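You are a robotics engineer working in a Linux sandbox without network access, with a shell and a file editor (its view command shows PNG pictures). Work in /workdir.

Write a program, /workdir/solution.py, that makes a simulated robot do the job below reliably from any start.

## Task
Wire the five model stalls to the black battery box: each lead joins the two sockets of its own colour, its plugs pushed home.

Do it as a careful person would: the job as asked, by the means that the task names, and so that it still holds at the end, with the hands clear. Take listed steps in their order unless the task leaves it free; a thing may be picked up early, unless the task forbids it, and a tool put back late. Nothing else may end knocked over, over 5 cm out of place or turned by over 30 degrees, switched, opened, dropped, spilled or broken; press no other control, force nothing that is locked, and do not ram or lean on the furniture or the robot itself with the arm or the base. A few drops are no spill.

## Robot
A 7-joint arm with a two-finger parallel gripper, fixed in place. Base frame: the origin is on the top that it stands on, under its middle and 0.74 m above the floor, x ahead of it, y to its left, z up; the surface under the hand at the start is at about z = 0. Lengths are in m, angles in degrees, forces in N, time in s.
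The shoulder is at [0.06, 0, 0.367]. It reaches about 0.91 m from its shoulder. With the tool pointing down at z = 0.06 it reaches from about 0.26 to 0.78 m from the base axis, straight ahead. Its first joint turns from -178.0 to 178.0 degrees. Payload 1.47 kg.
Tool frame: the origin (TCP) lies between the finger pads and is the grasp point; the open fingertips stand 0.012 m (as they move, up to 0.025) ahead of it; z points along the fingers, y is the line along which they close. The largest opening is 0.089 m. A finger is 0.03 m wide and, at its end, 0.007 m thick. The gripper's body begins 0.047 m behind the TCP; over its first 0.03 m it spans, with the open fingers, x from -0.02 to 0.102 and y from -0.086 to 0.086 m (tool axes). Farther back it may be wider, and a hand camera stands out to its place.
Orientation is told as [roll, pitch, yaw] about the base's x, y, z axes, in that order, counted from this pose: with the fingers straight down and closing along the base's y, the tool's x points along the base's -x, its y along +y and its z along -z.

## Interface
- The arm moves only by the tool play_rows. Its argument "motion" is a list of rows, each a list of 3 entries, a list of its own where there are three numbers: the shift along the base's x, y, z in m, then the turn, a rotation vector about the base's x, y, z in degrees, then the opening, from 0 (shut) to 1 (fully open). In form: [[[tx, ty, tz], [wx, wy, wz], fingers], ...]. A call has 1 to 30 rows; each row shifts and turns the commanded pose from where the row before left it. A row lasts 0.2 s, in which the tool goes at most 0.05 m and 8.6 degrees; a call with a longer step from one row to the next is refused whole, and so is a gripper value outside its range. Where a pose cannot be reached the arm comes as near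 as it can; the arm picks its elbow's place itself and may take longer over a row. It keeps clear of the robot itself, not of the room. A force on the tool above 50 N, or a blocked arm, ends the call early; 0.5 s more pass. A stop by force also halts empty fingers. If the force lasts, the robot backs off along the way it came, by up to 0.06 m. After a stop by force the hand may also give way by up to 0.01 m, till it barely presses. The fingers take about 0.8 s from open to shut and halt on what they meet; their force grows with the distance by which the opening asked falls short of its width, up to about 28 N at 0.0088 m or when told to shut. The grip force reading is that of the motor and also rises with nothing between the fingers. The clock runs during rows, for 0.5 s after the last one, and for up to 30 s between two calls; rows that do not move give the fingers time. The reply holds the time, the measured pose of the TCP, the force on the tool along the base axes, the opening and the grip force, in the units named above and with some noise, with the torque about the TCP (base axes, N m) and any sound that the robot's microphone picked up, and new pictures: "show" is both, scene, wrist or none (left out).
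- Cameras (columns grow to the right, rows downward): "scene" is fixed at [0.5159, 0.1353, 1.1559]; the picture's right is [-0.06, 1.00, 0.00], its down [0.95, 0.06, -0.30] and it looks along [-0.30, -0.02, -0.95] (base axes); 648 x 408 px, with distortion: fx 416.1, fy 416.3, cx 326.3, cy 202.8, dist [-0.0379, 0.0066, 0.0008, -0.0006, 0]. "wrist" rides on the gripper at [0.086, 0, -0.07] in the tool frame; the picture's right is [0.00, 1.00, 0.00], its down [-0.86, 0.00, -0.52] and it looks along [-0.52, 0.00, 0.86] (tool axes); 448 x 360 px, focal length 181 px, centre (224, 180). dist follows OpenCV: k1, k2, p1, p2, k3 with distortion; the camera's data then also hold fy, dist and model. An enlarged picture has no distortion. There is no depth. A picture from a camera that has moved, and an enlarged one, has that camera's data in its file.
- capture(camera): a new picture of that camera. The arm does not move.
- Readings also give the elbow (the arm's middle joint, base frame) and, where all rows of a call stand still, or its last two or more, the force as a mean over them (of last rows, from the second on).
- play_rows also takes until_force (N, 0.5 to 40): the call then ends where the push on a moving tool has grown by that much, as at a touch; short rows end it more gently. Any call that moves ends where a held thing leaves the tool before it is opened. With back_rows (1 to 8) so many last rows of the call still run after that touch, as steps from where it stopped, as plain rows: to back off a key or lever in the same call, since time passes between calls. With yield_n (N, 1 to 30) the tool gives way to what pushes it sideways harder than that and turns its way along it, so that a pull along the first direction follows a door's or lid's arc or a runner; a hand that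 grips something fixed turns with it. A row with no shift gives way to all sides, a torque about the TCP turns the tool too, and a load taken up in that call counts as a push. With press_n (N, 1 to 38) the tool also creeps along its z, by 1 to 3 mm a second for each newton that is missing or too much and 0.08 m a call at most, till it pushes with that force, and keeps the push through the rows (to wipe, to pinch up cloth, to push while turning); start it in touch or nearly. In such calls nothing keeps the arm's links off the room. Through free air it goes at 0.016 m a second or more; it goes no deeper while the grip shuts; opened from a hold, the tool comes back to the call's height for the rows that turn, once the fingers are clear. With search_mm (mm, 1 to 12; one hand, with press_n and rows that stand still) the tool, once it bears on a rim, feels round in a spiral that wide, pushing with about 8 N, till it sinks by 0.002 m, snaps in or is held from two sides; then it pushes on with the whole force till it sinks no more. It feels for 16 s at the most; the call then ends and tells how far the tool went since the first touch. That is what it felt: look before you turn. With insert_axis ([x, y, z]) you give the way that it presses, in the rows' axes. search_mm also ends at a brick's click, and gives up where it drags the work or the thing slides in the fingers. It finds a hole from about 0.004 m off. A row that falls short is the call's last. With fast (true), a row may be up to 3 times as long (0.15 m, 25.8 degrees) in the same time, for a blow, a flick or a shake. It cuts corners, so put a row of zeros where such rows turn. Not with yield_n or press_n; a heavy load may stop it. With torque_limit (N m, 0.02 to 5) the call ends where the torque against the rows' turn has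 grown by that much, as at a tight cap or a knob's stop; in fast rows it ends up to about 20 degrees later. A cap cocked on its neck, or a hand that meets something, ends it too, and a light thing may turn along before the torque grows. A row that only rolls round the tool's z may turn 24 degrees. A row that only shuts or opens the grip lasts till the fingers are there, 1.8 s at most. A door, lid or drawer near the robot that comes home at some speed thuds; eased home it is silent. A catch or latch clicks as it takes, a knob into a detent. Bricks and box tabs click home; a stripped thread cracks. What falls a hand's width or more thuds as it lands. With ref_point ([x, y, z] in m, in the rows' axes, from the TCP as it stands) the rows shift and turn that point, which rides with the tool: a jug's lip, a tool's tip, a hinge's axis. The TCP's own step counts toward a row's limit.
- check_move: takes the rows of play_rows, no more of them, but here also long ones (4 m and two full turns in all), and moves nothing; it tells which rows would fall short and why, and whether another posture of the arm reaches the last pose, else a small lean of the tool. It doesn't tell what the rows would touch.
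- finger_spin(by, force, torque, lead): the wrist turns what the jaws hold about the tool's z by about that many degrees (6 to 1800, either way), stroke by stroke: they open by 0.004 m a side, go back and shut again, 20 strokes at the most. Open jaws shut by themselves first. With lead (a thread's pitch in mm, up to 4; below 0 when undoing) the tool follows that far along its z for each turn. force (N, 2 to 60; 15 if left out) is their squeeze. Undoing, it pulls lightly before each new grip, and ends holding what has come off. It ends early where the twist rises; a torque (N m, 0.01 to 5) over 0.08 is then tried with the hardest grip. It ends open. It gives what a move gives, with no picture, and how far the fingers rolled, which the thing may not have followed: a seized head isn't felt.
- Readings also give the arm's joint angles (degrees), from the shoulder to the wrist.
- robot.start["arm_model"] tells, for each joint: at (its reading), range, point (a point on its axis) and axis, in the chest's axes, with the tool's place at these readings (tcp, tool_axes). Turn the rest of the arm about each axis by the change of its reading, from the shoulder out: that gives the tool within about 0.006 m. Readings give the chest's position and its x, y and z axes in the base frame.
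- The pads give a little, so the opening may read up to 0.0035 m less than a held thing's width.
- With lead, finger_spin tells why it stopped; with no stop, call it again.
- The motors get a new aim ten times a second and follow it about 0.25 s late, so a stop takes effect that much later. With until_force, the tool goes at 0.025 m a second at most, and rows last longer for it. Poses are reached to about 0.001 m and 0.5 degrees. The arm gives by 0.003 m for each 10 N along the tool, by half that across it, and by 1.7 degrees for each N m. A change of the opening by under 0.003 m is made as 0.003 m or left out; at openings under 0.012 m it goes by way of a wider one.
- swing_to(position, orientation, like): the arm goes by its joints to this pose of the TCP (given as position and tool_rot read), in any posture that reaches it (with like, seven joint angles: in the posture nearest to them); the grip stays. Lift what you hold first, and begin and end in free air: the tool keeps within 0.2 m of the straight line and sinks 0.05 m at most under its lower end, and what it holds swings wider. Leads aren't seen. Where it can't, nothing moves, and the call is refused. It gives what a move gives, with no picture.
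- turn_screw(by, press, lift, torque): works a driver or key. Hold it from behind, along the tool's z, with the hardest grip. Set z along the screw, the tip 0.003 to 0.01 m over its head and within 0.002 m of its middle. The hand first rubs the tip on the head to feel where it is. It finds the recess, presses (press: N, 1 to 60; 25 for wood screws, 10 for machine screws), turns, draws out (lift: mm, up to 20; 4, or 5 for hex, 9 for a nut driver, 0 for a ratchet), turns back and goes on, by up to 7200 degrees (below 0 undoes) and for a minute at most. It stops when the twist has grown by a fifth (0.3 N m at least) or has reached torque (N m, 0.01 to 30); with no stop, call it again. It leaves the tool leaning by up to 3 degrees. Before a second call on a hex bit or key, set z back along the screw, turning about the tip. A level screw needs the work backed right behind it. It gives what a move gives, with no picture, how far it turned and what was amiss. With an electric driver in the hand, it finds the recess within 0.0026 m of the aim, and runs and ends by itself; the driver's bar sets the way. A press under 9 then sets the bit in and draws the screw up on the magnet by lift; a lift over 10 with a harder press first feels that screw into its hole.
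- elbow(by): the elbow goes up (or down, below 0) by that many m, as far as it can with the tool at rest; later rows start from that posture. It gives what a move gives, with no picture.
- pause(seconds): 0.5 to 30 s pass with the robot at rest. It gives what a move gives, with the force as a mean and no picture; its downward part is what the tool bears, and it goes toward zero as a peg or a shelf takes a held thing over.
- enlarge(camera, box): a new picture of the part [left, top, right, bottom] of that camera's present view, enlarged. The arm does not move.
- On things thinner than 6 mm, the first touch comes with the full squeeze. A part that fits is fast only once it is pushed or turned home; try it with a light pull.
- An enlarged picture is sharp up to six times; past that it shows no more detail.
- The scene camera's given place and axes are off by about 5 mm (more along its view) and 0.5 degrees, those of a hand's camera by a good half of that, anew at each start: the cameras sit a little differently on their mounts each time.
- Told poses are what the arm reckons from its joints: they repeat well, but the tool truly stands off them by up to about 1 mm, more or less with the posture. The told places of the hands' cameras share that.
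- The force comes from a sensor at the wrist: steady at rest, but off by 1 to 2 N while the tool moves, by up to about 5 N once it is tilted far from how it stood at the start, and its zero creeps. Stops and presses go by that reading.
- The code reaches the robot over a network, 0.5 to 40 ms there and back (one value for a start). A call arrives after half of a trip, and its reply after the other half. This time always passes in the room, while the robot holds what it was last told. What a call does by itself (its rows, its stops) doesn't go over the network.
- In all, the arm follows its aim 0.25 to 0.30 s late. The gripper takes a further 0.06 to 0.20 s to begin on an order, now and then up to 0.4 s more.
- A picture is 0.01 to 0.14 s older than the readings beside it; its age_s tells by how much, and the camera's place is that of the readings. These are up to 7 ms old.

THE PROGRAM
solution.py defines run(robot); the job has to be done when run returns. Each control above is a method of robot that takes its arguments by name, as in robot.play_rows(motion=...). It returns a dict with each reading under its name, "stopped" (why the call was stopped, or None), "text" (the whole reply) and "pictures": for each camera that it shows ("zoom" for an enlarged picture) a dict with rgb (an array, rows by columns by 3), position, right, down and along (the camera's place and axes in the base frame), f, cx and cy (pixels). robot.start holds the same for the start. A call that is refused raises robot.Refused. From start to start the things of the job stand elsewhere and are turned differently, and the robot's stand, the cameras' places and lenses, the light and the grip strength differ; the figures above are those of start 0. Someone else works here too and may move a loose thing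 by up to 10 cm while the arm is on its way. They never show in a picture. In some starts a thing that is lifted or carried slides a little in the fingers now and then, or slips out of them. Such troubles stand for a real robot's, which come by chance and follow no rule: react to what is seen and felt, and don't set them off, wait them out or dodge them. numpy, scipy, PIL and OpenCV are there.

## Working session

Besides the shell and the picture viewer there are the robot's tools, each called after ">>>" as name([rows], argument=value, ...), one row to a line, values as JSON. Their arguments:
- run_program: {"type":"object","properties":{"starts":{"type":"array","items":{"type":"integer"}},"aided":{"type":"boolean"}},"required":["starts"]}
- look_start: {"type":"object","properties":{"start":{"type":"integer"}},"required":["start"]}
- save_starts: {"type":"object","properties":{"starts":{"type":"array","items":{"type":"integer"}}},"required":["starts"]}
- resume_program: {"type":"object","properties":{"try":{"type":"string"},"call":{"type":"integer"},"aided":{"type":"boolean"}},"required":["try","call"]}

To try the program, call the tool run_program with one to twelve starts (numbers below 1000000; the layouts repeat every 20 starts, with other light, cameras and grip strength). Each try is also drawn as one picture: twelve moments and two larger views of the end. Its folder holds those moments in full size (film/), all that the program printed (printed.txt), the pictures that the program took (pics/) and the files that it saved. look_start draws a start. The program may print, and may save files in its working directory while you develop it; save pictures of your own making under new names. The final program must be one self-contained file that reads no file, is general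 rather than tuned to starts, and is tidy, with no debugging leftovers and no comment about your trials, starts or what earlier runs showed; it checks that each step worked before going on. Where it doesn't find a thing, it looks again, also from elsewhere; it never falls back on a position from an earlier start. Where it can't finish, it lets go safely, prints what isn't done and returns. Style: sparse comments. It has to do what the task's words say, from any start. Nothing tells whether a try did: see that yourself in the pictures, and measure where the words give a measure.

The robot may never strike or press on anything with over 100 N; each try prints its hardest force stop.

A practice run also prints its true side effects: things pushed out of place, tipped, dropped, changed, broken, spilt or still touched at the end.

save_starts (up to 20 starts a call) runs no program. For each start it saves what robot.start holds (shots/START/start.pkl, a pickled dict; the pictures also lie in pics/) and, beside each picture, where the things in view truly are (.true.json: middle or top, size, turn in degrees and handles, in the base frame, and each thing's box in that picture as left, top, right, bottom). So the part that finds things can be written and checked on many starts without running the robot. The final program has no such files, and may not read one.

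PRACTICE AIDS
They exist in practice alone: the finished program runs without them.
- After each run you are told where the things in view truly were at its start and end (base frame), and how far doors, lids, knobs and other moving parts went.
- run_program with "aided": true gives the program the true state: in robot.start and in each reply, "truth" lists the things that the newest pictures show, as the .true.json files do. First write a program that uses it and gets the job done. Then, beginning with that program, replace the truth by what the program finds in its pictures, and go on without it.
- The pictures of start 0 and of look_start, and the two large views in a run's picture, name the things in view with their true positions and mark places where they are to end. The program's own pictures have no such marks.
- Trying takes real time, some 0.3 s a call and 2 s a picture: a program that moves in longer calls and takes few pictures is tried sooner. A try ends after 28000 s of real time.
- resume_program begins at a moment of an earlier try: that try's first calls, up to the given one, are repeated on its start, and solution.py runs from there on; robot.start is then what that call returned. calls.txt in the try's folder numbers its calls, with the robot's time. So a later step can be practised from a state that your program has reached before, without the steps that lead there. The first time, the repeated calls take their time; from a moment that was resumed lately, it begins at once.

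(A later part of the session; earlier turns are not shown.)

```bash
cd /workdir && cat src/plug.py src/world.py src/push.py
```

```text
# A plug in its own frame: the origin in the middle of its body, x toward the pin.
Plug = namedtuple("Plug", "centre axis match")
TIP = 0.023
HELD = 0.0105
BODY = np.vstack([corners((-a - 0.0012, a), (-b, b), (-c, c)) for a, b, c in
                  ((0.013, 0.0046, 0.0046), (0.0116, 0.006, 0.0046), (0.0116, 0.0046, 0.006))])
RELIEF = np.array([[x, r * np.cos(a), r * np.sin(a)] for x, r in ((-0.014, 0.0043), (-0.0247, 0.0027), (-0.029, 0.0017))
                   for a in np.radians(np.arange(0, 360, 45))])


def plug_frame(axis):
    across = unit(np.cross(UP, axis) + [1e-9, 0, 0])
    return np.array([axis, across, np.cross(axis, across)])


def outside(pixels, shape):
    """How far each pixel lies outside the convex hull of the shape's pixels."""
    hull = cv2.convexHull(np.float32(shape), returnPoints=False)[:, 0]
    first, second = shape[hull], shape[np.roll(hull, -1)]
    normals = unit((second - first)[:, ::-1] * [1, -1])
    return (pixels @ normals.T - (normals * first).sum(1)).max(1)


class Patch:
    """Samples of one colour in a view, round the place where a plug is sought."""

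    def __init__(self, view, tint, usable, place, span=0.036, n=56):
        self.view = view
        self.scale = view.f / view.depth(place)
        steps = np.linspace(-span, span, n) * self.scale
        pixels = np.float32(np.dstack(np.meshgrid(steps, steps)) + view.project(place))
        smooth = cv2.GaussianBlur(tint, (0, 0), max(0.3, 0.35 * (steps[1] - steps[0])))
        keep = cv2.remap(usable, pixels[..., 0], pixels[..., 1], cv2.INTER_LINEAR) > 0.9
        self.tint = cv2.remap(smooth, pixels[..., 0], pixels[..., 1], cv2.INTER_LINEAR)[keep]
        self.pixels = pixels[keep].astype(float)

    def gap(self, centre, frame):
        return np.minimum(*[outside(self.pixels, self.view.project(centre + part @ frame))
                            for part in (BODY, RELIEF)]) / self.scale

    def misfit(self, centre, frame, blur):
        return ramp(self.gap(centre, frame), blur, -blur) - self.tint

    def match(self, centre, frame):
        """The colour's share inside the outline, less its share just round it."""
        gap = self.gap(centre, frame)
        inner, rim = self.tint[gap < -0.0006], self.tint[(gap > 0.0012) & (gap < 0.007)]
        return inner.mean() - rim.mean() if len(inner) > 50 and len(rim) > 80 else 0.0


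def fit_plug(patches, centre, axis, slack=(0.02, 0.02, 0.02, 1.0, 0.3), blurs=(0.003, 0.0012)):
    """The pose near the given one whose outline fits the patches: centre, axis and match."""
    slack, frame = np.array(slack), plug_frame(axis)

    def pose(x):
        return centre + x[:3], plug_frame(unit(axis + x[3:] @ frame[1:]))

    def residual(x, blur):
        return np.concatenate([p.misfit(*pose(x), blur) for p in patches] + [2 * x / slack])

    x = np.zeros(5)
    for blur in blurs:
        x = least_squares(residual, x, args=(blur,), x_scale=[1, 1, 1, 60, 60], max_nfev=14, ftol=1e-4).x
    centre, frame = pose(x)
    return Plug(centre, frame[0], float(np.mean([p.match(centre, frame) for p in patches])))


def plug_spots(views, tints, around, reach):
    """Places where all the views show a lump of the colour as thick as a plug."""
    cell, levels = 0.002, np.arange(0.006, 0.1, 0.005)
    answers = []
    for z in levels:
        points = grid(around[:2] - reach, around[:2] + reach, cell, z)
        tint = np.min([v.sample(t, points) for v, t in zip(views, tints)], 0)
        answers.append(ring_mean(tint, 0, 2.2) + 0.5 * ring_mean(tint, 2.2, 5.5)
                       - 1.5 * ring_mean(tint, 8.5, 11.5) - z)
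    best = np.max(answers, 0)
    peaks = np.argwhere((best == cv2.dilate(best, np.ones((11, 11)))) & (best > 0.7))
    peaks = sorted(peaks, key=lambda p: -best[p[0], p[1]])[:6]
    return [np.array([*points[i, j, :2], levels[np.argmax([a[i, j] for a in answers])]]) for i, j in peaks]


def find_plugs(views, colour, usable, around, reach):
    """The loose plugs of a colour; `usable` masks out what else has that colour in each view."""
    tints = [v.tints[colour] * u for v, u in zip(views, usable)]
    plugs = []
    for spot in plug_spots(views, tints, around, reach):
        patches = [Patch(v, t, u, spot) for v, t, u in zip(views, tints, usable)]
        axes = heading(np.arange(0.0, 360.0, 20.0))
        axis = min(axes, key=lambda a: sum(np.sum(p.misfit(spot, plug_frame(a), 0.003) ** 2) for p in patches))
        first = fit_plug(patches, spot, axis)
        plug = max(first, fit_plug(patches, first.centre, -first.axis), key=lambda p: p.match)
        if plug.match > 0.55:
            plugs.append(plug)
    kept = []
    for plug in sorted(plugs, key=lambda p: p.centre[2] - p.match):
        if all(np.linalg.norm(v.project(plug.centre) - v.project(p.centre)) * v.depth(p.centre) / v.f > 0.009
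               for p in kept for v in views):
            kept.append(plug)
    return kept


def trace_cord(views, colour, plug, terrain):
    """Points a centimetre apart on the cord behind a plug, as far as the views show it."""
    bends, rises = (a.ravel() for a in np.meshgrid(np.arange(-80.0, 81.0, 8), np.arange(-0.008, 0.0081, 0.002)))
    paths, scores = plug.centre - np.outer([0.016, 0.026], plug.axis)[None], np.zeros(1)
    tints = [cv2.dilate(v.tints[colour], np.ones((3, 3))) + v.tints[colour] for v in views]
    for _ in range(16):
        last = paths[:, -1, None]
        ends = last + 0.01 * heading(bearing(last - paths[:, -2, None]) + bends) + rises[:, None] * UP
        lying = terrain.at(terrain.ground, ends) + 0.0017
        along = np.linspace(last, ends, 5)[1:]
        seen = np.min([np.mean([v.sample(t, a) for a in along], 0) for v, t in zip(views, tints)], 0) / 2
        total = scores[:, None] + seen - np.abs(bends) / 200 - (rises / 0.015) ** 2 - 15 * np.abs(ends[..., 2] - lying)
        i, k = np.unravel_index(np.argsort(-total, None)[:150], total.shape)
        if seen[i, k].max() < 0.25:
            break
        paths, scores = np.concatenate([paths[i], ends[i, k, None]], 1), total[i, k]
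    return paths[0]


# How a plug sits in the hand: its middle in the tool frame, and its pin's angle from the tool's z toward x.
Hold = namedtuple("Hold", "centre angle")


def pin_axis(angle):
    a = np.radians(angle)
    return np.stack([np.sin(a), np.zeros_like(a), np.cos(a)], -1)


def held_edges(end_on, on_edge, with_pin):
    """A held plug's edges as the hand camera sees them: `end_on` if its front face shows, `on_edge` if it is rolled.

    Rows: along, toward the camera, across, radius there (mm), the edge's normal in the picture (deg), weight.
    """
    far = 1 if end_on else -1
    if on_edge:
        rows = [(10.5, -far * (4.9 - y), y, 2.5, normal, 2) for y, normal in ((2, 22.5), (3.2, 22.5), (4.9, 45))]
        rows += [(s, 0, 4.9, 2.5, 90, 1) for s in (-7, -3, 1, 5, 9)] + [(-11.7, 0, 4.9, 2.5, 135, 2)]
    else:
        rows = [(10.5, -3.5 * far, y, 2.5, 0, 2) for y in (3.0, 3.6, 4.2)] + [(10.5, -3.5 * far, 3.5, 2.5, 45, 2)]
        rows += [(s, 3.5, 3.5, 2.5, 90, 1) for s in (-7, -3, 1, 5, 9)]
        rows += [(-11.7, 3.5 * far, 3.5, 2.5, normal, 1.5) for normal in (135, 180)]
    rows += [(s, 0, 0, r, 90, 1) for s, r in ((-18.9, 3.6), (-21, 3.25), (-23.1, 2.95))]
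    rows += [(-24.65, 1.6 * far, 2.2, 0, 135, 2), (-24.65, 0.7 * far, 2.6, 0, 112.5, 2)]
    if not end_on:
        rows += [(s, r * np.cos(a), r * np.sin(a), 0, normal, 0.7) for s, r in ((-14.2, 4.3), (-24.65, 2.7))
                 for a, normal in ((0.15, 0), (0.6, 22.5))]
    if with_pin:
        rows += [(18, 0, 0, 2.5, 90, 0.7), (20, 0, 0, 2.5, 90, 0.7), (21.7, 0, 0, 1.8, 67.5, 1.5),
                 (22.7, -1.1 * far, 0.4, 0, 0, 2)]
        rows += [(10.5, 3.5, y, 2.5, 0, 1) for y in (0.6, 1.7) if not end_on and not on_edge]
    rows = np.array(rows) * [0.001, 0.001, 0.001, 0.001, 1, 1]
    return np.vstack([rows, rows * [1, 1, -1, 1, -1, 1]])


def edge_maps(rgb):
    """How clearly each pixel lies on an edge, for eight directions of the edge, one under another."""
    image = cv2.GaussianBlur(np.sqrt(np.float32(rgb) / 255 + 0.03), (0, 0), 0.9)
    gx, gy = cv2.Sobel(image, -1, 1, 0), cv2.Sobel(image, -1, 0, 1)
    strongest = cv2.dilate(np.sqrt((gx ** 2 + gy ** 2).sum(2)), np.ones((5, 5))) + 0.12
    slopes = [np.linalg.norm(gx * np.sin(a) - gy * np.cos(a), axis=2) for a in np.radians(np.arange(8) * 22.5)]
    return np.float32(np.vstack([(slopes[k] - 0.7 * slopes[k - 4]) / strongest for k in range(8)]))


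def edge_scores(view, maps, centres, angles, skews, with_pin):
    scores, height = np.zeros(len(angles)), len(view.rgb)
    for end_on in np.unique(angles > 54):
        edges, some = held_edges(end_on, view.opening > 0.0145, with_pin), (angles > 54) == end_on
        axes = pin_axis(angles[some]) + np.outer(np.radians(skews[some]), [0, 1, 0])
        frames = np.stack([axes, pin_axis(angles[some] + 90), np.broadcast_to([0, 1, 0], axes.shape)], 1)
        points = view.tcp + (centres[some, None] + edges[:, :3] @ frames) @ view.tool.T
        pixels = view.project(points)
        pixels += view.f * edges[:, 3:4] * heading(edges[:, 4] - 90)[:, :2] / view.depth(points)[..., None]
        rows = np.clip(pixels[..., 1], 0, height - 1) + height * (np.round(edges[:, 4] / 22.5) % 8)
        values = cv2.remap(maps, np.float32(pixels[..., 0]), np.float32(rows), cv2.INTER_LINEAR)
        scores[some] = values @ edges[:, 5] / edges[:, 5].sum()
    return scores


def fit_hold(view, hold, slide, swing, with_pin=True):
    """The hold that fits the edges in a view, within that much slide and swing about the grip; and its score."""
    maps, lever = edge_maps(view.rgb), np.clip((hold.centre[0] + 0.006) / 1.3, 0, 0.013)
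    grip = (hold.centre - lever * pin_axis(hold.angle)) * [1, 0, 1]
    # Along the plug, along the line of sight, across the fingers, swing and skew.
    best, steps = np.array([0, 0, 0, hold.angle, 0]), np.array([0.0004, 0.0015, 0.00025, 1.6, 1.0])
    across, along = (0, 0, 9, 0, 5), (int(slide / 0.0004), int(slide / 0.003), 0, int(swing / 1.6), 0)
    for scale, counts, blur in ((1, across, 3), (1, along, 3), (1, across, 1), (0.33, (4, 3, 1, 4, 1), 1)):
        x = best + scale * steps * np.stack(np.meshgrid(*[np.arange(-n, n + 1) for n in counts]), -1).reshape(-1, 5)
        axes = pin_axis(x[:, 3])
        centres = grip + (x[:, :1] + lever) * axes + x[:, 1:2] * pin_axis(-40.0) + x[:, 2:3] * [0, 1, 0]
        scores = edge_scores(view, cv2.dilate(maps, np.ones((blur, blur))), centres, x[:, 3], x[:, 4], with_pin)
        strays = (x - [0, 0, 0, hold.angle, 0]) / [0.6 * slide, 0.4 * slide, 0.003, swing, 5]
        k = np.argmax(scores - 0.02 * (strays ** 2).sum(1))
        best = x[k]
    return Hold(centres[k] + [0, TIP * np.radians(best[4]), 0], best[3]), scores[k]


def cord_by(view, hole, terrain):
    """The bearing from a socket toward a cord that lies where the plug's face will be, or None."""
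    angles = np.arange(0.0, 360.0, 5.0)
    points = hole + np.array([0.0083, 0.009, 0.0097])[:, None, None] * heading(angles)
    colours = np.sqrt(view.sample(np.float32(view.rgb) / 255, points).mean(0) + 0.03)
    behind = np.abs(wrap(angles - bearing(hole - view.origin))) < 28
    seen = (view.sample(view.clear, points).min(0) > 0.5) & ~terrain.hides(view.origin, points[1]) & ~behind
    if seen.sum() < 20:
        return None
    colours, angles = colours[seen], angles[seen]
    near = np.median([np.roll(colours, k, 0) for k in range(-8, 9)], 0)
    odd = np.maximum(np.linalg.norm(colours - np.median(colours, 0), axis=1) / 0.25,
                     np.linalg.norm(colours - near, axis=1) / 0.09)
    log('  odd', np.sort(odd)[-3].round(2), seen.sum())  # DEV
    if np.sum(odd > 1) < 3:
        return None
    spokes = np.exp(1j * np.radians(angles[odd > 1]))
    return np.angle(spokes.mean() if abs(spokes.mean()) > 0.3 else 1j * np.sqrt(np.mean(spokes ** 2)), deg=True)


BOARD = 0.014
STAND = [(corners((-0.2, 0.133), (-0.14, 0.215), [0]), 0.10), (corners((-0.15, -0.05), (0.118, 0.218), [0]), 2.0),
         ([0.06, 0, 0] + 0.067 * heading(np.arange(0.0, 360.0, 20.0)), 2.0)]
BASE = ((-0.105, 0.105), (-0.165, 0.165), 0.016)
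PARTS = ([((-0.095, -0.045), (-0.135, 0.135), 0.042)]
         + [((x - 0.016, x + 0.016), (y - 0.016, y + 0.016), z) for x, y, z in STALL_HOLES]
         + [((x, 0.10), (-0.157, 0.157), 0.0712 + 0.215 * (x - 0.044)) for x in np.arange(0.044, 0.1, 0.01)])


def skin(box, step, margin=0.0):
    """Points on the faces of a box that is grown by the margin."""
    ticks = [np.linspace(a - margin, b + margin, int(np.ceil((b - a + 2 * margin) / step)) + 1) for a, b in box]
    points = corners(*ticks)
    return points[(np.isclose(points, points[0]) | np.isclose(points, points[-1])).any(1)]


def hand_points(opening):
    """Points on the fingers and, with some room to spare, on the hand and the wrist, in the tool frame."""
    fingers = np.vstack([skin(box, 0.0055) for box in finger_boxes(opening)])
    lens_axes = np.array([[-0.86, 0, -0.52], [0, 1, 0], [-0.52, 0, 0.86]])
    camera = LENS + skin(((-0.0125, 0.0145), (-0.0125, 0.0125), (-0.031, -0.003)), 0.007, 0.004) @ lens_axes
    stalk = np.linspace([0.09, 0, -0.095], [0.037, 0, -0.125], 8)
    rim = heading(np.arange(0.0, 360.0, 12.0))
    wrist = [r * rim + [0, 0, z] for r, z in ((0.052, -0.145), (0.054, -0.17), (0.056, -0.2), (0.084, -0.225),
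                                               (0.094, -0.26), (0.084, -0.3))]
    return np.vstack([fingers, fingers * [1, -1, 1], camera, stalk, *wrist,
                      skin(((-0.023, 0.023), (-0.052, 0.052), (-0.077, -0.047)), 0.008, 0.003),
                      skin(((-0.038, 0.038), (-0.052, 0.052), (-0.145, -0.077)), 0.011, 0.003),
                      skin(((-0.056, -0.033), (-0.025, 0.025), (-0.125, -0.084)), 0.01, 0.003)])


class Terrain:
    """Heights of what stands on the table: `hard` must not be touched, `soft` is better avoided."""

    LOW, HIGH, CELL, STEP = np.array([-0.3, -0.9]), np.array([0.9, 0.9]), 0.002, 0.006

    def __init__(self, views, model_pose):
        points = grid(self.LOW, self.HIGH, self.STEP, BOARD)
        hue, sat, _ = cv2.split(cv2.cvtColor(plan_view(views, lambda v: np.float32(v.rgb) / 255, points),
                                             cv2.COLOR_RGB2HSV))
        near = np.linalg.norm(points[..., :2] - model_pose[:2], axis=2) < 0.6
        self.table_hue = np.percentile(hue[near & (sat > 0.3) & (hue > 5) & (hue < 45)], 30)
        local = np.abs(unplaced(points, model_pose))
        on_model = (local[..., 0] < BASE[0][1]) & (local[..., 1] < BASE[1][1])
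        beside = near & ~on_model & (local[..., 0] < 0.24)
        self.boards = self.rectangles(beside & (hue > self.table_hue + 5.5) & (hue < 62) & (sat > 0.2), self.STEP)
        self.unseen = np.full(hue.shape, 0.3, np.float32)
        self.unseen[(local[..., 0] < 0.15) & (local[..., 1] < 0.21)] = 0
        self.unseen[(points[..., 0] < 0.16) & (np.abs(points[..., 1] - 0.0375) < 0.21)] = 0
        for board in self.boards:
            cv2.fillConvexPoly(self.unseen, np.int32(np.round((board - self.LOW) / self.STEP)[:, ::-1]), 0.0)
        self.carve(views)
        self.build(model_pose, [], [])

    def carve(self, views):
        """Takes from the clutter all the room through which the views show bare wood."""
        points = grid(self.LOW, self.HIGH, self.STEP, 0.0)
        self.bare = [self.wood(v) for v in views]
        for z in np.arange(0.2, -0.001, -0.01):
            points[..., 2] = z
            self.unseen[(np.max([v.sample(b, points) for v, b in zip(views, self.bare)], 0) > 0.7) & (self.unseen > z)] = z
        clutter = cv2.morphologyEx(self.unseen, cv2.MORPH_OPEN, np.ones((4, 4)))
        beyond = (clutter > 0) & (points[..., 0] > 0.5)
        clutter[int(np.percentile(beyond.argmax(0)[np.abs(points[0, :, 1]) < 0.4], 70)):] = 2.0
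        shape = np.int32(np.round((self.HIGH - self.LOW) / self.CELL))
        self.clutter = cv2.resize(cv2.dilate(clutter, np.ones((3, 3))), tuple(shape[::-1]))

    def wood(self, view):
        """Where a view shows the bare table or a bare board."""
        hue, sat, val = cv2.split(cv2.cvtColor(np.float32(view.rgb) / 255, cv2.COLOR_RGB2HSV))
        most = np.full(hue.shape, self.table_hue + 6, np.float32)
        for board in self.boards:
            outline = np.c_[board + 0.015 * unit(board - board.mean(0)), np.full(4, BOARD)]
            cv2.fillConvexPoly(most, np.int32(np.clip(view.project(outline), -5000, 5000)), 70.0)
        return view.clear * ((hue > self.table_hue - 9) & (hue < most) & (sat > 0.25) & (val > 0.15))

    def rectangles(self, mask, step):
        mask = cv2.morphologyEx(np.uint8(mask), cv2.MORPH_OPEN, np.ones((2, 2)))
        mask = cv2.morphologyEx(mask, cv2.MORPH_CLOSE, np.ones((7, 7)))
        mask = cv2.morphologyEx(mask, cv2.MORPH_OPEN, np.ones((9, 9)))
        found = []
        for contour in cv2.findContours(mask, cv2.RETR_EXTERNAL, cv2.CHAIN_APPROX_NONE)[0]:
            middle, size, angle = cv2.minAreaRect(contour)
            if 0.1 < min(size) * step and max(size) * step < 0.4:
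                found.append(self.LOW + step * cv2.boxPoints((middle, np.add(size, 1), angle))[:, ::-1])
        return found

    def raise_to(self, heights, outline, z):
        mask = np.zeros(heights.shape, np.uint8)
        cv2.fillConvexPoly(mask, cv2.convexHull(np.int32(16 * (outline[:, 1::-1] - self.LOW[::-1]) / self.CELL)),
                           1, shift=4)
        np.maximum(heights, z, out=heights, where=mask > 0)

    def build(self, model_pose, seated, loose):
        """Draws the maps anew, with the sockets that hold a plug and the loose plugs."""
        self.ground = np.zeros_like(self.clutter)
        for board in self.boards:
            self.raise_to(self.ground, board, BOARD)
        self.raise_to(self.ground, placed(corners(*BASE[:2], [0]), model_pose), BASE[2])
        things = self.clutter.copy()
        for outline, z in STAND:
            self.raise_to(things, outline, z)
        for x, y, z in PARTS:
            self.raise_to(things, placed(corners(x, y, [0]), model_pose), z)
        for plug in loose:
            body = plug.centre + BODY @ plug_frame(plug.axis)
            self.raise_to(things, body, body[:, 2].max())
        cords = np.zeros_like(things)
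        square = corners((-1, 1), (-1, 1), [0])
        for hole in placed(HOLES[list(seated)], model_pose):
            self.raise_to(things, hole + 0.0075 * square, hole[2] + 0.039)
            self.raise_to(cords, hole + 0.02 * square, hole[2] + 0.08)
        self.hard = np.maximum(self.ground, things)
        wide = cv2.dilate(things, np.uint8(disc(3.5) > 0.5))
        self.soft = np.maximum(cords, np.where(wide > 0, wide + 0.005, 0))

    def at(self, heights, points):
        index = np.int32((points[..., :2] - self.LOW) / self.CELL + 0.5)
        index = np.clip(index, 0, np.array(heights.shape) - 1)
        return heights[index[..., 0], index[..., 1]]

    def hides(self, eye, points):
        rays = points + np.linspace(0.06, 0.8, 25)[:, None, None] * (eye - points)
        return (self.at(self.hard, rays) > rays[..., 2]).any(0)

    def sink(self, cloud, place, turn):
        """How deep the hand would stand in the hard map, and how much of it in the soft one."""
        points = place + cloud @ turn.T
        return ((self.at(self.hard, points) - points[:, 2]).max(),
                np.clip(self.at(self.soft, points) - points[:, 2], 0, 0.02).sum())


class Push:
    """Feels for a socket with the pin of a held plug and pushes the plug home.

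    With the hand at `touch`, the pin's tip should be in the socket's mouth.
    """

    def __init__(self, arm, touch):
        self.arm, self.touch, self.spot = arm, touch, touch
        self.unloaded = np.array(arm.still(2)["ft_force"])
        self.peak = 13.0
        arm.heard = ""

    def force(self):
        return np.array(self.arm.state["ft_force"]) - self.unloaded

    def snapped(self):
        return "snap" in self.arm.heard

    def press(self, most, feeling=False):
        """Steps down till the push is `most` or the plug is home; when `feeling`, false if the pin met a face."""
        arm, loads = self.arm, []
        outward, floor = unit((self.spot - SHOULDER) * FLAT), min(self.touch[2], arm.tcp[2]) - 0.0135
        for _ in range(24):
            force, z = self.force(), arm.tcp[2]
            push, snapped = force[2], self.snapped()
            solid = any(push - less > 4 and higher - z < 0.0001 * (push - less) for less, higher in loads)
            if push > (self.peak if snapped else most) or z < floor or solid and (push > 12 if snapped else feeling):
                break
            self.peak = self.peak if snapped else max(self.peak, push)
            shift = -0.0015 * UP
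            if push > 1.5:
                loads.append((push, z))
                # Under load the arm bends outward, which would tilt the plug and jam it.
                shift += FLAT * (0.5 * (self.spot - arm.tcp) + 0.0003 * (force - outward))
            arm.nudge(shift)
        log('press', ((self.spot - self.touch)[:2] * 1000).round(1), ' '.join(f'{p:.0f}@{(h - self.touch[2]) * 1000:.1f}' for p, h in loads + [(push, z)]), arm.heard)  # DEV
        return snapped or bool(loads) and z >= floor and loads[0][1] - z > (0.003 if solid else 0.0012)

    def find(self):
        """Dabs with the pin, each time where the hole is likeliest to be, till it sinks in."""
        arm, offsets = self.arm, grid((-0.006, -0.006), (0.0061, 0.0061), 0.0002, 0.0)
        along, across = offsets @ heading(side_and_lean(arm.turn)[0]), offsets @ arm.turn[:, 1]
        untried, levels = np.ones_like(along), []
        for _ in range(10):
            # A plug's place is least sure along the camera's line of sight, and the first touch tells of that.
            level = max(levels, default=0.0)
            belief = untried * np.exp(-((along - 0.8 * level) / 0.0025) ** 2 - (across / 0.0014) ** 2)
            self.spot = self.touch + offsets.reshape(-1, 3)[ring_mean(belief, 0, 5.5).argmax()]
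            over = self.spot + (level + 0.002) * UP
            arm.play([(lifted(arm.tcp, over[2]), arm.turn)] * 2 + [(over, arm.turn)], step=0.005)
            if self.press(12.0, feeling=True):
                return True
            levels.append(arm.tcp[2] - self.touch[2])
            if max(levels) < -0.007 or arm.opening < HELD:
                break
            untried *= 1 - 0.9 * ramp(np.linalg.norm(self.touch + offsets - self.spot, axis=2), 0.0015, 0.0008)
        return False

    def regrip(self, deepest):
        """Takes a new, hard grip on the plug while it stands in its hole, with the hand no lower than `deepest`."""
        arm = self.arm
        arm.nudge(arm.tcp + 0.0005 * UP - arm.place)
        arm.fingers(0.0155)
        arm.line(np.array([*arm.place[:2], max(deepest, arm.tcp[2] - 0.004)]), step=0.004)
        arm.fingers(0.0)
        self.spot = arm.tcp
        log('NOTE regrip', arm.state['finger_force'], arm.opening)  # DEV

    def home(self, room):
        """True if the plug snapped in; `room` is how much deeper than planned the hand may go."""
        if not self.find():
            return False
        for n, most in enumerate((26.0, 29.0, 32.0)):
            if self.snapped() or self.arm.opening < HELD:
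                break
            if n or self.arm.state["finger_force"] < 22:
                self.regrip(self.touch[2] - 0.004 - room)
            self.press(most)
        return self.snapped()
```

```bash
cd /workdir && cat src/kin.py src/arm.py src/see.py
```

```text
from collections import namedtuple
from itertools import product

import numpy as np
import cv2
from scipy.optimize import least_squares, linear_sum_assignment
from scipy.spatial.transform import Rotation

UP = np.array([0.0, 0.0, 1.0])
FLAT = np.array([1.0, 1.0, 0.0])
SHOULDER = np.array([0.06, 0.0, 0.367])
TOOL_DOWN = np.diag([-1.0, 1.0, -1.0])
POLE = np.array([-0.10, 0.168])


def unit(v):
    return v / np.linalg.norm(v, axis=-1, keepdims=True)


def heading(deg):
    a = np.radians(deg)
    return np.stack([np.cos(a), np.sin(a), np.zeros_like(a)], -1)


def bearing(v):
    return np.degrees(np.arctan2(v[..., 1], v[..., 0]))


def wrap(deg):
    return (deg + 180.0) % 360.0 - 180.0


def lifted(place, z):
    place = np.array(place)
    place[..., 2] = np.maximum(place[..., 2], z)
    return place


def tool_axes(side, lean):
    """Hand with its camera toward the bearing `side`, the fingers swung that way by `lean`."""
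    angles = np.stack(np.broadcast_arrays(lean, side - 180.0), -1)
    turns = Rotation.from_euler("yz", angles.reshape(-1, 2), degrees=True).as_matrix() @ TOOL_DOWN
    return turns.reshape(angles.shape[:-1] + (3, 3))


def side_and_lean(turn):
    side = bearing(np.cross(UP, turn[:, 1]))
    return side, np.degrees(np.arctan2(turn[:, 2] @ heading(side), -turn[2, 2]))


class Kinematics:
    def __init__(self, start):
        model = start["arm_model"]
        chest = np.array(start["chest position"])
        self.zero = np.radians(model["at"])
        self.low, self.high = np.radians(model["range"]).T
        self.points = np.array(model["point"]) + chest
        self.axes = unit(np.array(model["axis"]))
        self.tcp = np.array(model["tcp"]) + chest
        self.tool = np.array(model["tool_axes"]).T
        self.skew = np.array([np.cross(np.eye(3), a) for a in self.axes])

    def forward(self, q):
        n = len(q)
        rot, shift = np.tile(np.eye(3), (n, 1, 1)), np.zeros((n, 3))
        points, axes = np.empty((n, 7, 3)), np.empty((n, 7, 3))
        for j in range(7):
            points[:, j] = rot @ self.points[j] + shift
            axes[:, j] = rot @ self.axes[j]
            a = (q[:, j] - self.zero[j])[:, None, None]
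            k = self.skew[j]
            rot = rot @ (np.eye(3) + np.sin(a) * k + (1 - np.cos(a)) * (k @ k))
            shift = points[:, j] - rot @ self.points[j]
        return rot @ self.tcp + shift, rot @ self.tool, points, axes

    def follow(self, q, places, turns, rounds, settle=0.0):
        """Joints near q that reach the poses, and by how much they miss."""
        for k in range(rounds + 1):
            tcp, rot, points, axes = self.forward(q)
            twist = Rotation.from_matrix(turns @ rot.transpose(0, 2, 1)).as_rotvec()
            error = np.hstack([places - tcp, 0.2 * twist])
            if k == rounds:
                return q, np.linalg.norm(error, axis=1)
            jac = np.concatenate([np.cross(axes, tcp[:, None] - points), 0.2 * axes], 2)
            room = np.minimum(q - self.low, self.high - q)
            drift = 0.5 * np.sign(self.low + self.high - 2 * q) * np.clip(0.15 - room, 0, None)
            drift[:, 2] -= settle * q[:, 2] * (k < rounds - 3)
            weighted = np.clip(room / 0.1, 0.05, 1.0)[:, :, None] * jac
            gram = jac.transpose(0, 2, 1) @ weighted + 2e-5 * np.eye(6)
            rest = error - np.einsum("nji,nj->ni", jac, drift)
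            step = (weighted @ np.linalg.solve(gram, rest[:, :, None]))[:, :, 0] + drift
            step /= np.maximum(1.0, np.abs(step).max(1, keepdims=True) / 0.3)
            q = np.clip(q + step, self.low + 0.01, self.high - 0.01)

    def postures(self, places, turns):
        """Elbow-up postures for each pose, with the last joint wound three ways, and their costs."""
        wrist = places - 0.25 * turns[:, :, 2]
        out = bearing(wrist - self.points[0])
        last = wrap(out - bearing(np.cross(UP, turns[:, :, 1])))
        seeds = np.tile([0.0, 20.0, 0.0, 130.0, 0.0, 60.0, 0.0], (3, len(places), 1))
        seeds[:, :, 0] = out
        seeds[:, :, 6] = np.clip([last, last - 360.0, last + 360.0], -160, 160)
        q, miss = self.follow(np.radians(seeds.reshape(-1, 7)), np.tile(places, (3, 1)),
                              np.tile(turns, (3, 1, 1)), 30, settle=0.15)
        return q.reshape(3, -1, 7), np.where(miss < 0.001, self.strain(q), np.inf).reshape(3, -1)

    def track(self, q, places, turns):
        """Follows several ways at once (steps by ways); gives the last joints and the worst cost of each."""
        q, cost = np.tile(q, (places.shape[1], 1)), 0.0
        for place, turn in zip(places, turns):
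            q, miss = self.follow(q, place, turn, 6, settle=0.1)
            cost = np.maximum(cost, np.where(miss < 0.002, self.strain(q), np.inf))
        return q, cost

    def strain(self, q):
        """How awkward a posture is: elbow out or near the pole, joints folded, stretched or near their ends."""
        deg, joints = np.degrees(q), self.forward(q)[2]
        across = unit(np.cross(joints[:, 4] - joints[:, 0], UP))
        elbow_out = np.einsum("ni,ni->n", joints[:, 3] - joints[:, 0], across)
        to_pole = np.linalg.norm(joints[:, 2:, :2] - POLE, axis=2).min(1)
        excess = [np.abs(elbow_out) / 0.18, np.abs(deg[:, 4]) / 120, (deg[:, 3] - 150) / 12, (22 - deg[:, 5]) / 15,
                  (np.abs(deg[:, 6]) - 160) / 15, (0.15 - to_pole) / 0.02]
        self.parts = np.clip(excess, 0, None) ** 2  # DEV
        return np.sum(np.clip(excess, 0, None) ** 2, 0)


class Stuck(Exception):
    """A step did not go as it should."""


class Arm:
    """Keeps the commanded pose and turns poses into rows."""

    def __init__(self, robot):
        self.robot = robot
        self.kin = Kinematics(robot.start)
        self.grip, self.heard = 1.0, ""
        self.note(robot.start)
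        self.rebase()

    def note(self, reply):
        self.state = reply
        self.q = np.radians(reply["joint angles"])
        self.tcp = np.array(reply["position"])
        self.axes = Rotation.from_euler("xyz", reply["tool_rot"], degrees=True).as_matrix() @ TOOL_DOWN
        self.opening = reply["opening"]
        self.heard += str(reply.get("heard") or "")
        return reply

    def rebase(self):
        self.place, self.turn = self.tcp.copy(), self.axes.copy()

    def rows(self, poses, step, swing):
        rows = []
        place, turn = self.place, self.turn
        for next_place, next_turn in poses:
            shift = next_place - place
            twist = Rotation.from_matrix(next_turn @ turn.T).as_rotvec(degrees=True)
            n = int(max(1, np.ceil(np.linalg.norm(shift) / step), np.ceil(np.linalg.norm(twist) / swing)))
            rows += [[(shift / n).tolist(), (twist / n).tolist(), self.grip]] * n
            place, turn = next_place, next_turn
        return rows

    def in_reach(self, poses):
        try:
            return not self.robot.check_move(motion=self.rows(poses, 1.0, 90.0)).get("would fall short")
        except self.robot.Refused:
            return False

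    def play(self, poses, step=0.035, **options):
        """Runs through the poses; true if the last one was reached without a stop."""
        rows = self.rows(poses, step, 7.0)
        for k in range(0, len(rows), 30):
            if self.note(self.robot.play_rows(motion=rows[k:k + 30], **options))["stopped"]:
                self.rebase()
                return False
        self.place, self.turn = np.array(poses[-1][0]), poses[-1][1]
        off = Rotation.from_matrix(self.turn @ self.axes.T).magnitude()
        if np.linalg.norm(self.place - self.tcp) > 0.008 or off > 0.05:
            self.rebase()
            return False
        return True

    def feel_along(self, poses, force=3.5):
        """Goes slowly through the poses; false where something keeps holding the hand back."""
        for pose in poses:
            stops = []
            while not self.play([pose], until_force=force):
                if len(stops) > 2 or any(np.linalg.norm(self.tcp - stop) < 0.012 for stop in stops):
                    return False
                stops.append(self.tcp)
        return True

    def line(self, place, turn=None, **options):
        return self.play([(np.asarray(place, float), self.turn if turn is None else turn)], **options)

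    def nudge(self, shift):
        """One short row, however far a load bends the arm aside."""
        self.place = self.place + shift
        if self.note(self.robot.play_rows(motion=[[shift.tolist(), [0, 0, 0], self.grip]]))["stopped"]:
            self.rebase()

    def still(self, rows=1):
        return self.note(self.robot.play_rows(motion=[[[0, 0, 0], [0, 0, 0], self.grip]] * rows))

    def set_width(self, width):
        """The opening for the rows to come."""
        self.grip = float(np.clip(width / 0.0887, 0.0, 1.0))

    def fingers(self, width):
        self.set_width(width)
        return self.still()["opening"]

    def swing(self, place, turn, q):
        angles = Rotation.from_matrix(turn @ TOOL_DOWN).as_euler("xyz", degrees=True)
        try:
            self.note(self.robot.swing_to(position=place.tolist(), orientation=angles.tolist(),
                                          like=np.degrees(q).tolist()))
        except self.robot.Refused:
            return False
        self.rebase()
        if self.state["stopped"] or np.linalg.norm(self.tcp - place) > 0.004:
            return False
        self.place, self.turn = place.copy(), turn
        return True


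COLOURS = ("white", "red", "yellow", "green", "blue")
LENS = np.array([0.086, 0.0, -0.07])


def ramp(x, zero, one):
    return np.clip((x - zero) / (one - zero), 0.0, 1.0)


def corners(x, y, z):
    return np.array([[a, b, c] for a in x for b in y for c in z])


def disc(radius, size=None):
    n = int(np.ceil(size or radius))
    r = np.hypot(*np.mgrid[-n:n + 1, -n:n + 1])
    return np.float32(np.clip(radius + 0.5 - r, 0, 1))


def ring_mean(image, inner, outer):
    kernel = disc(outer) - (disc(inner, outer) if inner else 0)
    return cv2.filter2D(image, -1, kernel / kernel.sum(), borderType=cv2.BORDER_CONSTANT)


def tints_of(rgb, scale):
    """How much each pixel looks like each lead colour, from 0 to 1; `scale` is in pixels per metre."""
    rgb = cv2.GaussianBlur(np.float32(rgb) / 255, (0, 0), 0.6)
    red, green, blue = cv2.split(rgb)
    hue, sat, val = cv2.split(cv2.cvtColor(rgb, cv2.COLOR_RGB2HSV))
    hue = (hue + 60) % 360 - 60
    lit = ramp(val * sat, 0.06, 0.12)
    # Overexposed wood turns yellow and then white, but unlike a plug's highlight it does so over a wide area.
    clipped = ramp(green, 0.94, 0.98)
    glare = ramp(cv2.blur(clipped, (int(0.07 * scale) + 1,) * 2), 0.18, 0.28)
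    pale = ramp(red, 0.96, 0.99) * ramp(blue - 0.6 * green, 0, 0.06)
    washed = ramp(green, 0.975, 0.995) * pale * (1 - glare) * ramp(blue, 0.94, 0.9)
    yellow = lit * ramp(hue + 30 * (sat - 0.4), 43, 49) * ramp(hue, 85, 72) * ramp(sat, 0.2, 0.3)
    tints = {
        "white": ramp(sat, 0.27, 0.15) * ramp(val, 0.45, 0.58) * (1 - glare * clipped * ramp(blue, 0.97, 0.92)),
        "red": lit * ramp(hue - 20 * (sat - 0.6), 11, 6) * ramp(hue, -30, -20)
        * ramp(sat + 0.15 * ramp(val, 0.75, 0.9), 0.33, 0.45),
        "yellow": np.maximum(yellow * (1 - pale), washed),
        "green": lit * ramp(hue, 72, 90) * ramp(hue, 152, 142) * ramp(sat, 0.15, 0.25),
        "blue": lit * ramp(hue, 195, 207) * ramp(hue, 255, 242) * ramp(sat, 0.22, 0.36),
    }
    # A face that shines is pale, but keeps a rim of its colour.
    shine, face = ramp(val, 0.7, 0.8) * ramp(sat, 0.36, 0.3), np.ones((int(0.0055 * scale) * 2 + 1,) * 2)
    for colour in COLOURS[1:]:
        enclosed = shine * cv2.morphologyEx(tints[colour], cv2.MORPH_CLOSE, face)
        tints[colour] = np.maximum(tints[colour], enclosed)
        tints["white"] *= 1 - enclosed
    return tints


def finger_boxes(opening):
    """Boxes (x, y, z ranges in the tool frame) that hold the finger on the +y side."""
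    half = opening / 2
    tip = 0.025 - 0.013 * (opening / 0.089) ** 2
    return [((-0.0155, 0.0155), (half, half + 0.0075), (tip - 0.046, tip)),
            ((-0.009, 0.009), (half, half + 0.0145), (tip - 0.046, tip - 0.008)),
            ((-0.013, 0.013), (half, half + 0.026), (tip - 0.06, tip - 0.038)),
            ((-0.012, 0.012), (half, 0.062 + 0.27 * opening), (tip - 0.09, tip - 0.06))]


class View:
    """A picture of the hand camera, with the camera's place corrected by `mount` and its colours by `cast`."""

    def __init__(self, picture, tcp, tool, opening, mount, cast=(1, 1, 1)):
        self.raw = picture["rgb"]
        self.tcp, self.tool, self.opening = tcp, tool, opening
        self.told_origin = np.array(picture["position"], float)
        self.told_axes = np.column_stack([picture[k] for k in ("right", "down", "along")])
        self.f = picture["f"]
        self.centre = np.array([picture["cx"], picture["cy"]]) - 0.5
        self.set_mount(mount)
        self.clear = self.clear_of_hand()
        self.set_cast(cast)

    def set_cast(self, cast):
        # Overexposed parts show no cast, so the correction fades out toward full brightness.
        self.rgb = np.uint8(np.dstack([np.interp(self.raw[..., k], [0, 205, 255], [0.5, min(205 / c, 245), 255.5])
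                                       for k, c in enumerate(cast)]))
        self.tints = {c: t * self.clear for c, t in tints_of(self.rgb, self.f / max(self.origin[2], 0.14)).items()}

    def set_mount(self, mount):
        self.origin = self.told_origin + self.told_axes @ mount[:3]
        self.axes = self.told_axes @ Rotation.from_rotvec(mount[3:]).as_matrix()

    def depth(self, points):
        return (points - self.origin) @ self.axes[:, 2]

    def project(self, points):
        d = (points - self.origin) @ self.axes
        return self.centre + self.f * d[..., :2] / np.maximum(d[..., 2:], 0.004)

    def ray(self, pixel):
        d = (np.asarray(pixel, float) - self.centre) / self.f
        return unit(d @ self.axes[:, :2].T + self.axes[:, 2])

    def on_level(self, pixel, z):
        ray = self.ray(pixel)
        return self.origin + ray * (z - self.origin[2]) / ray[..., 2:]

    def sample(self, image, points):
        pixel = np.float32(self.project(points))
        shape = pixel.shape[:-1]
        pixel = pixel.reshape(1, -1, 2) if len(shape) != 2 else pixel
        return cv2.remap(image, pixel[..., 0], pixel[..., 1], cv2.INTER_LINEAR).reshape(shape + image.shape[2:])

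    def clear_of_hand(self):
        clear = np.ones(self.raw.shape[:2], np.float32)
        boxes = [corners(*b) * [1, s, 1] for b in finger_boxes(self.opening) for s in (-1, 1)]
        for box in boxes + [corners((-0.03, 0.028), (-0.058, 0.058), (-0.075, -0.044))]:
            pixel = np.clip(self.project(self.tcp + box @ self.tool.T), -5000, 5000)
            cv2.fillConvexPoly(clear, cv2.convexHull(np.int32(pixel)), 0.0)
        return clear


def grid(low, high, cell, z):
    x, y = np.meshgrid(np.arange(low[0], high[0], cell), np.arange(low[1], high[1], cell), indexing="ij")
    return np.dstack([x, y, np.full_like(x, z)])


def plan_view(views, layer, points):
    """Mean of a layer of the views at the points, over the views that show each point."""
    total = sum(v.sample((layer(v).T * v.clear.T).T, points) for v in views)
    seen = sum(v.sample(v.clear, points) for v in views)
    return (total.T / np.maximum(seen, 0.5).T).T


# The model in its own frame: x from the battery box to the stalls, y along the rows.
SLOTS = np.arange(-2, 3)
BOX_HOLES = np.array([[-0.070, 0.052 * k, 0.042] for k in SLOTS])
STALL_HOLES = np.array([[0.010, 0.064 * k, 0.028] for k in SLOTS])
HOLES = np.vstack([BOX_HOLES, STALL_HOLES])
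ROOFS = np.array([[0.073, 0.064 * k, 0.075] for k in SLOTS])


def placed(points, pose):
    c, s = np.cos(pose[2]), np.sin(pose[2])
    return points @ np.array([[c, s, 0], [-s, c, 0], [0, 0, 1]]) + [pose[0], pose[1], 0.0]


def unplaced(points, pose):
    return placed(points - [pose[0], pose[1], 0.0], (0.0, 0.0, -pose[2]))


def find_model(views, sockets=None, last=None):
    """Rough pose of the model from its coloured rings, blocks and roofs; how well it fits, and the last pose."""
    low, high, cell, border = np.array([-0.05, -0.6]), np.array([0.7, 0.7]), 0.003, 60
    yaws = np.radians(np.arange(-60, 60, 1.5))
    if last is not None:
        low, high, yaws = last[:2] - 0.3, last[:2] + 0.3, last[2] + yaws
    parts = []
    for spots, first, inner, outer, rim in ((BOX_HOLES, 0, 0.006, 0.012, 0.024), (STALL_HOLES, 5, 0, 0.014, 0.03),
                                            (ROOFS, 5, 0, 0.025, 0.05)):
        points = grid(low, high, cell, spots[0, 2])
        answers = []
        for colour in COLOURS:
            tint = plan_view(views, lambda v: v.tints[colour], points)
            answer = ring_mean(tint, inner / cell, outer / cell) - ring_mean(tint, 1.35 * outer / cell, rim / cell)
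            answers.append(np.pad(np.clip(answer, 0, 0.7), border))
        if sockets:
            parts += [(spots[sockets[c][first > 0] - first], answer) for c, answer in zip(COLOURS, answers)]
        else:
            parts += zip(spots, [np.max(answers, 0)] * 5)
    rows, cols = points.shape[:2]
    scores = np.zeros((len(yaws), rows, cols), np.float32)
    for score, yaw in zip(scores, yaws):
        for spot, answer in parts:
            i, j = np.int32(np.round(placed(spot, (0, 0, yaw))[:2] / cell)) + border
            score += answer[i:i + rows, j:j + cols] / len(parts)
    k, i, j = np.unravel_index(scores.argmax(), scores.shape)
    stays = scores[len(yaws) // 2, rows // 2 - 1:rows // 2 + 2, cols // 2 - 1:cols // 2 + 2].max()
    return np.array([*points[i, j, :2], yaws[k]]), scores.max(), stays


def cast_of(views, pose):
    """The light's colour, as red, green and blue over green, from the black top of the battery box."""
    points = placed(corners((-0.088, -0.052), np.linspace(-0.12, 0.12, 30), [0.042]), pose)
    samples = np.vstack([v.sample(np.float32(v.raw) + 1, points)[v.sample(v.clear, points) > 0.9] for v in views])
    return np.median(samples / samples[:, 1:2], 0) / [1.03, 1, 1]


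def find_hole(view, place, on_box, reach):
    """The socket's centre, on the level of `place` and within `reach` of it, or None."""
    cell = 0.0004
    span = (0.017 if on_box else 0.009) / cell
    n = int(np.ceil(span)) + int(reach / cell)
    points = grid((-n, -n), (n + 1, n + 1), 1, 0) * cell + place
    rgb = view.sample(np.float32(view.rgb), points)
    if on_box:
        feature = rgb.max(2)
        pattern = disc(0.012 / cell, span) - disc(0.0063 / cell, span)
    else:
        middle = rgb[n - 25:n + 26, n - 25:n + 26].reshape(-1, 3)
        feature = np.minimum(np.linalg.norm(rgb - np.median(middle, 0), axis=2), 70).astype(np.float32)
        pattern = disc(0.0037 / cell, span)
    match = cv2.matchTemplate(feature, pattern, cv2.TM_CCOEFF_NORMED)
    i, j = np.unravel_index(match.argmax(), match.shape)
    if match[i, j] < 0.6 or not (0 < i < len(match) - 1 and 0 < j < len(match) - 1):
        return None
    fine = [(a - c) / (2 * (a - 2 * b + c) - 1e-9) for a, b, c in (match[i - 1:i + 2, j], match[i, j - 1:j + 2])]
    found = place + cell * np.array([i + fine[0] - len(match) // 2, j + fine[1] - len(match) // 2, 0])
    around = found + span * cell * heading(np.arange(0, 360, 45))
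    return found if view.sample(view.clear, around).min() > 0.5 else None


def sight_holes(views, pose, reach, skip=()):
    sights = []
    for view in views:
        for k, place in enumerate(placed(HOLES, pose)):
            found = None if k in skip else find_hole(view, place, k < 5, reach)
            if found is not None:
                sights.append((view, k, view.project(found)))
    return sights


def misses(sights, holes):
    return np.array([(v.project(holes[k]) - pixel) * v.depth(holes[k]) / v.f for v, k, pixel in sights])
```

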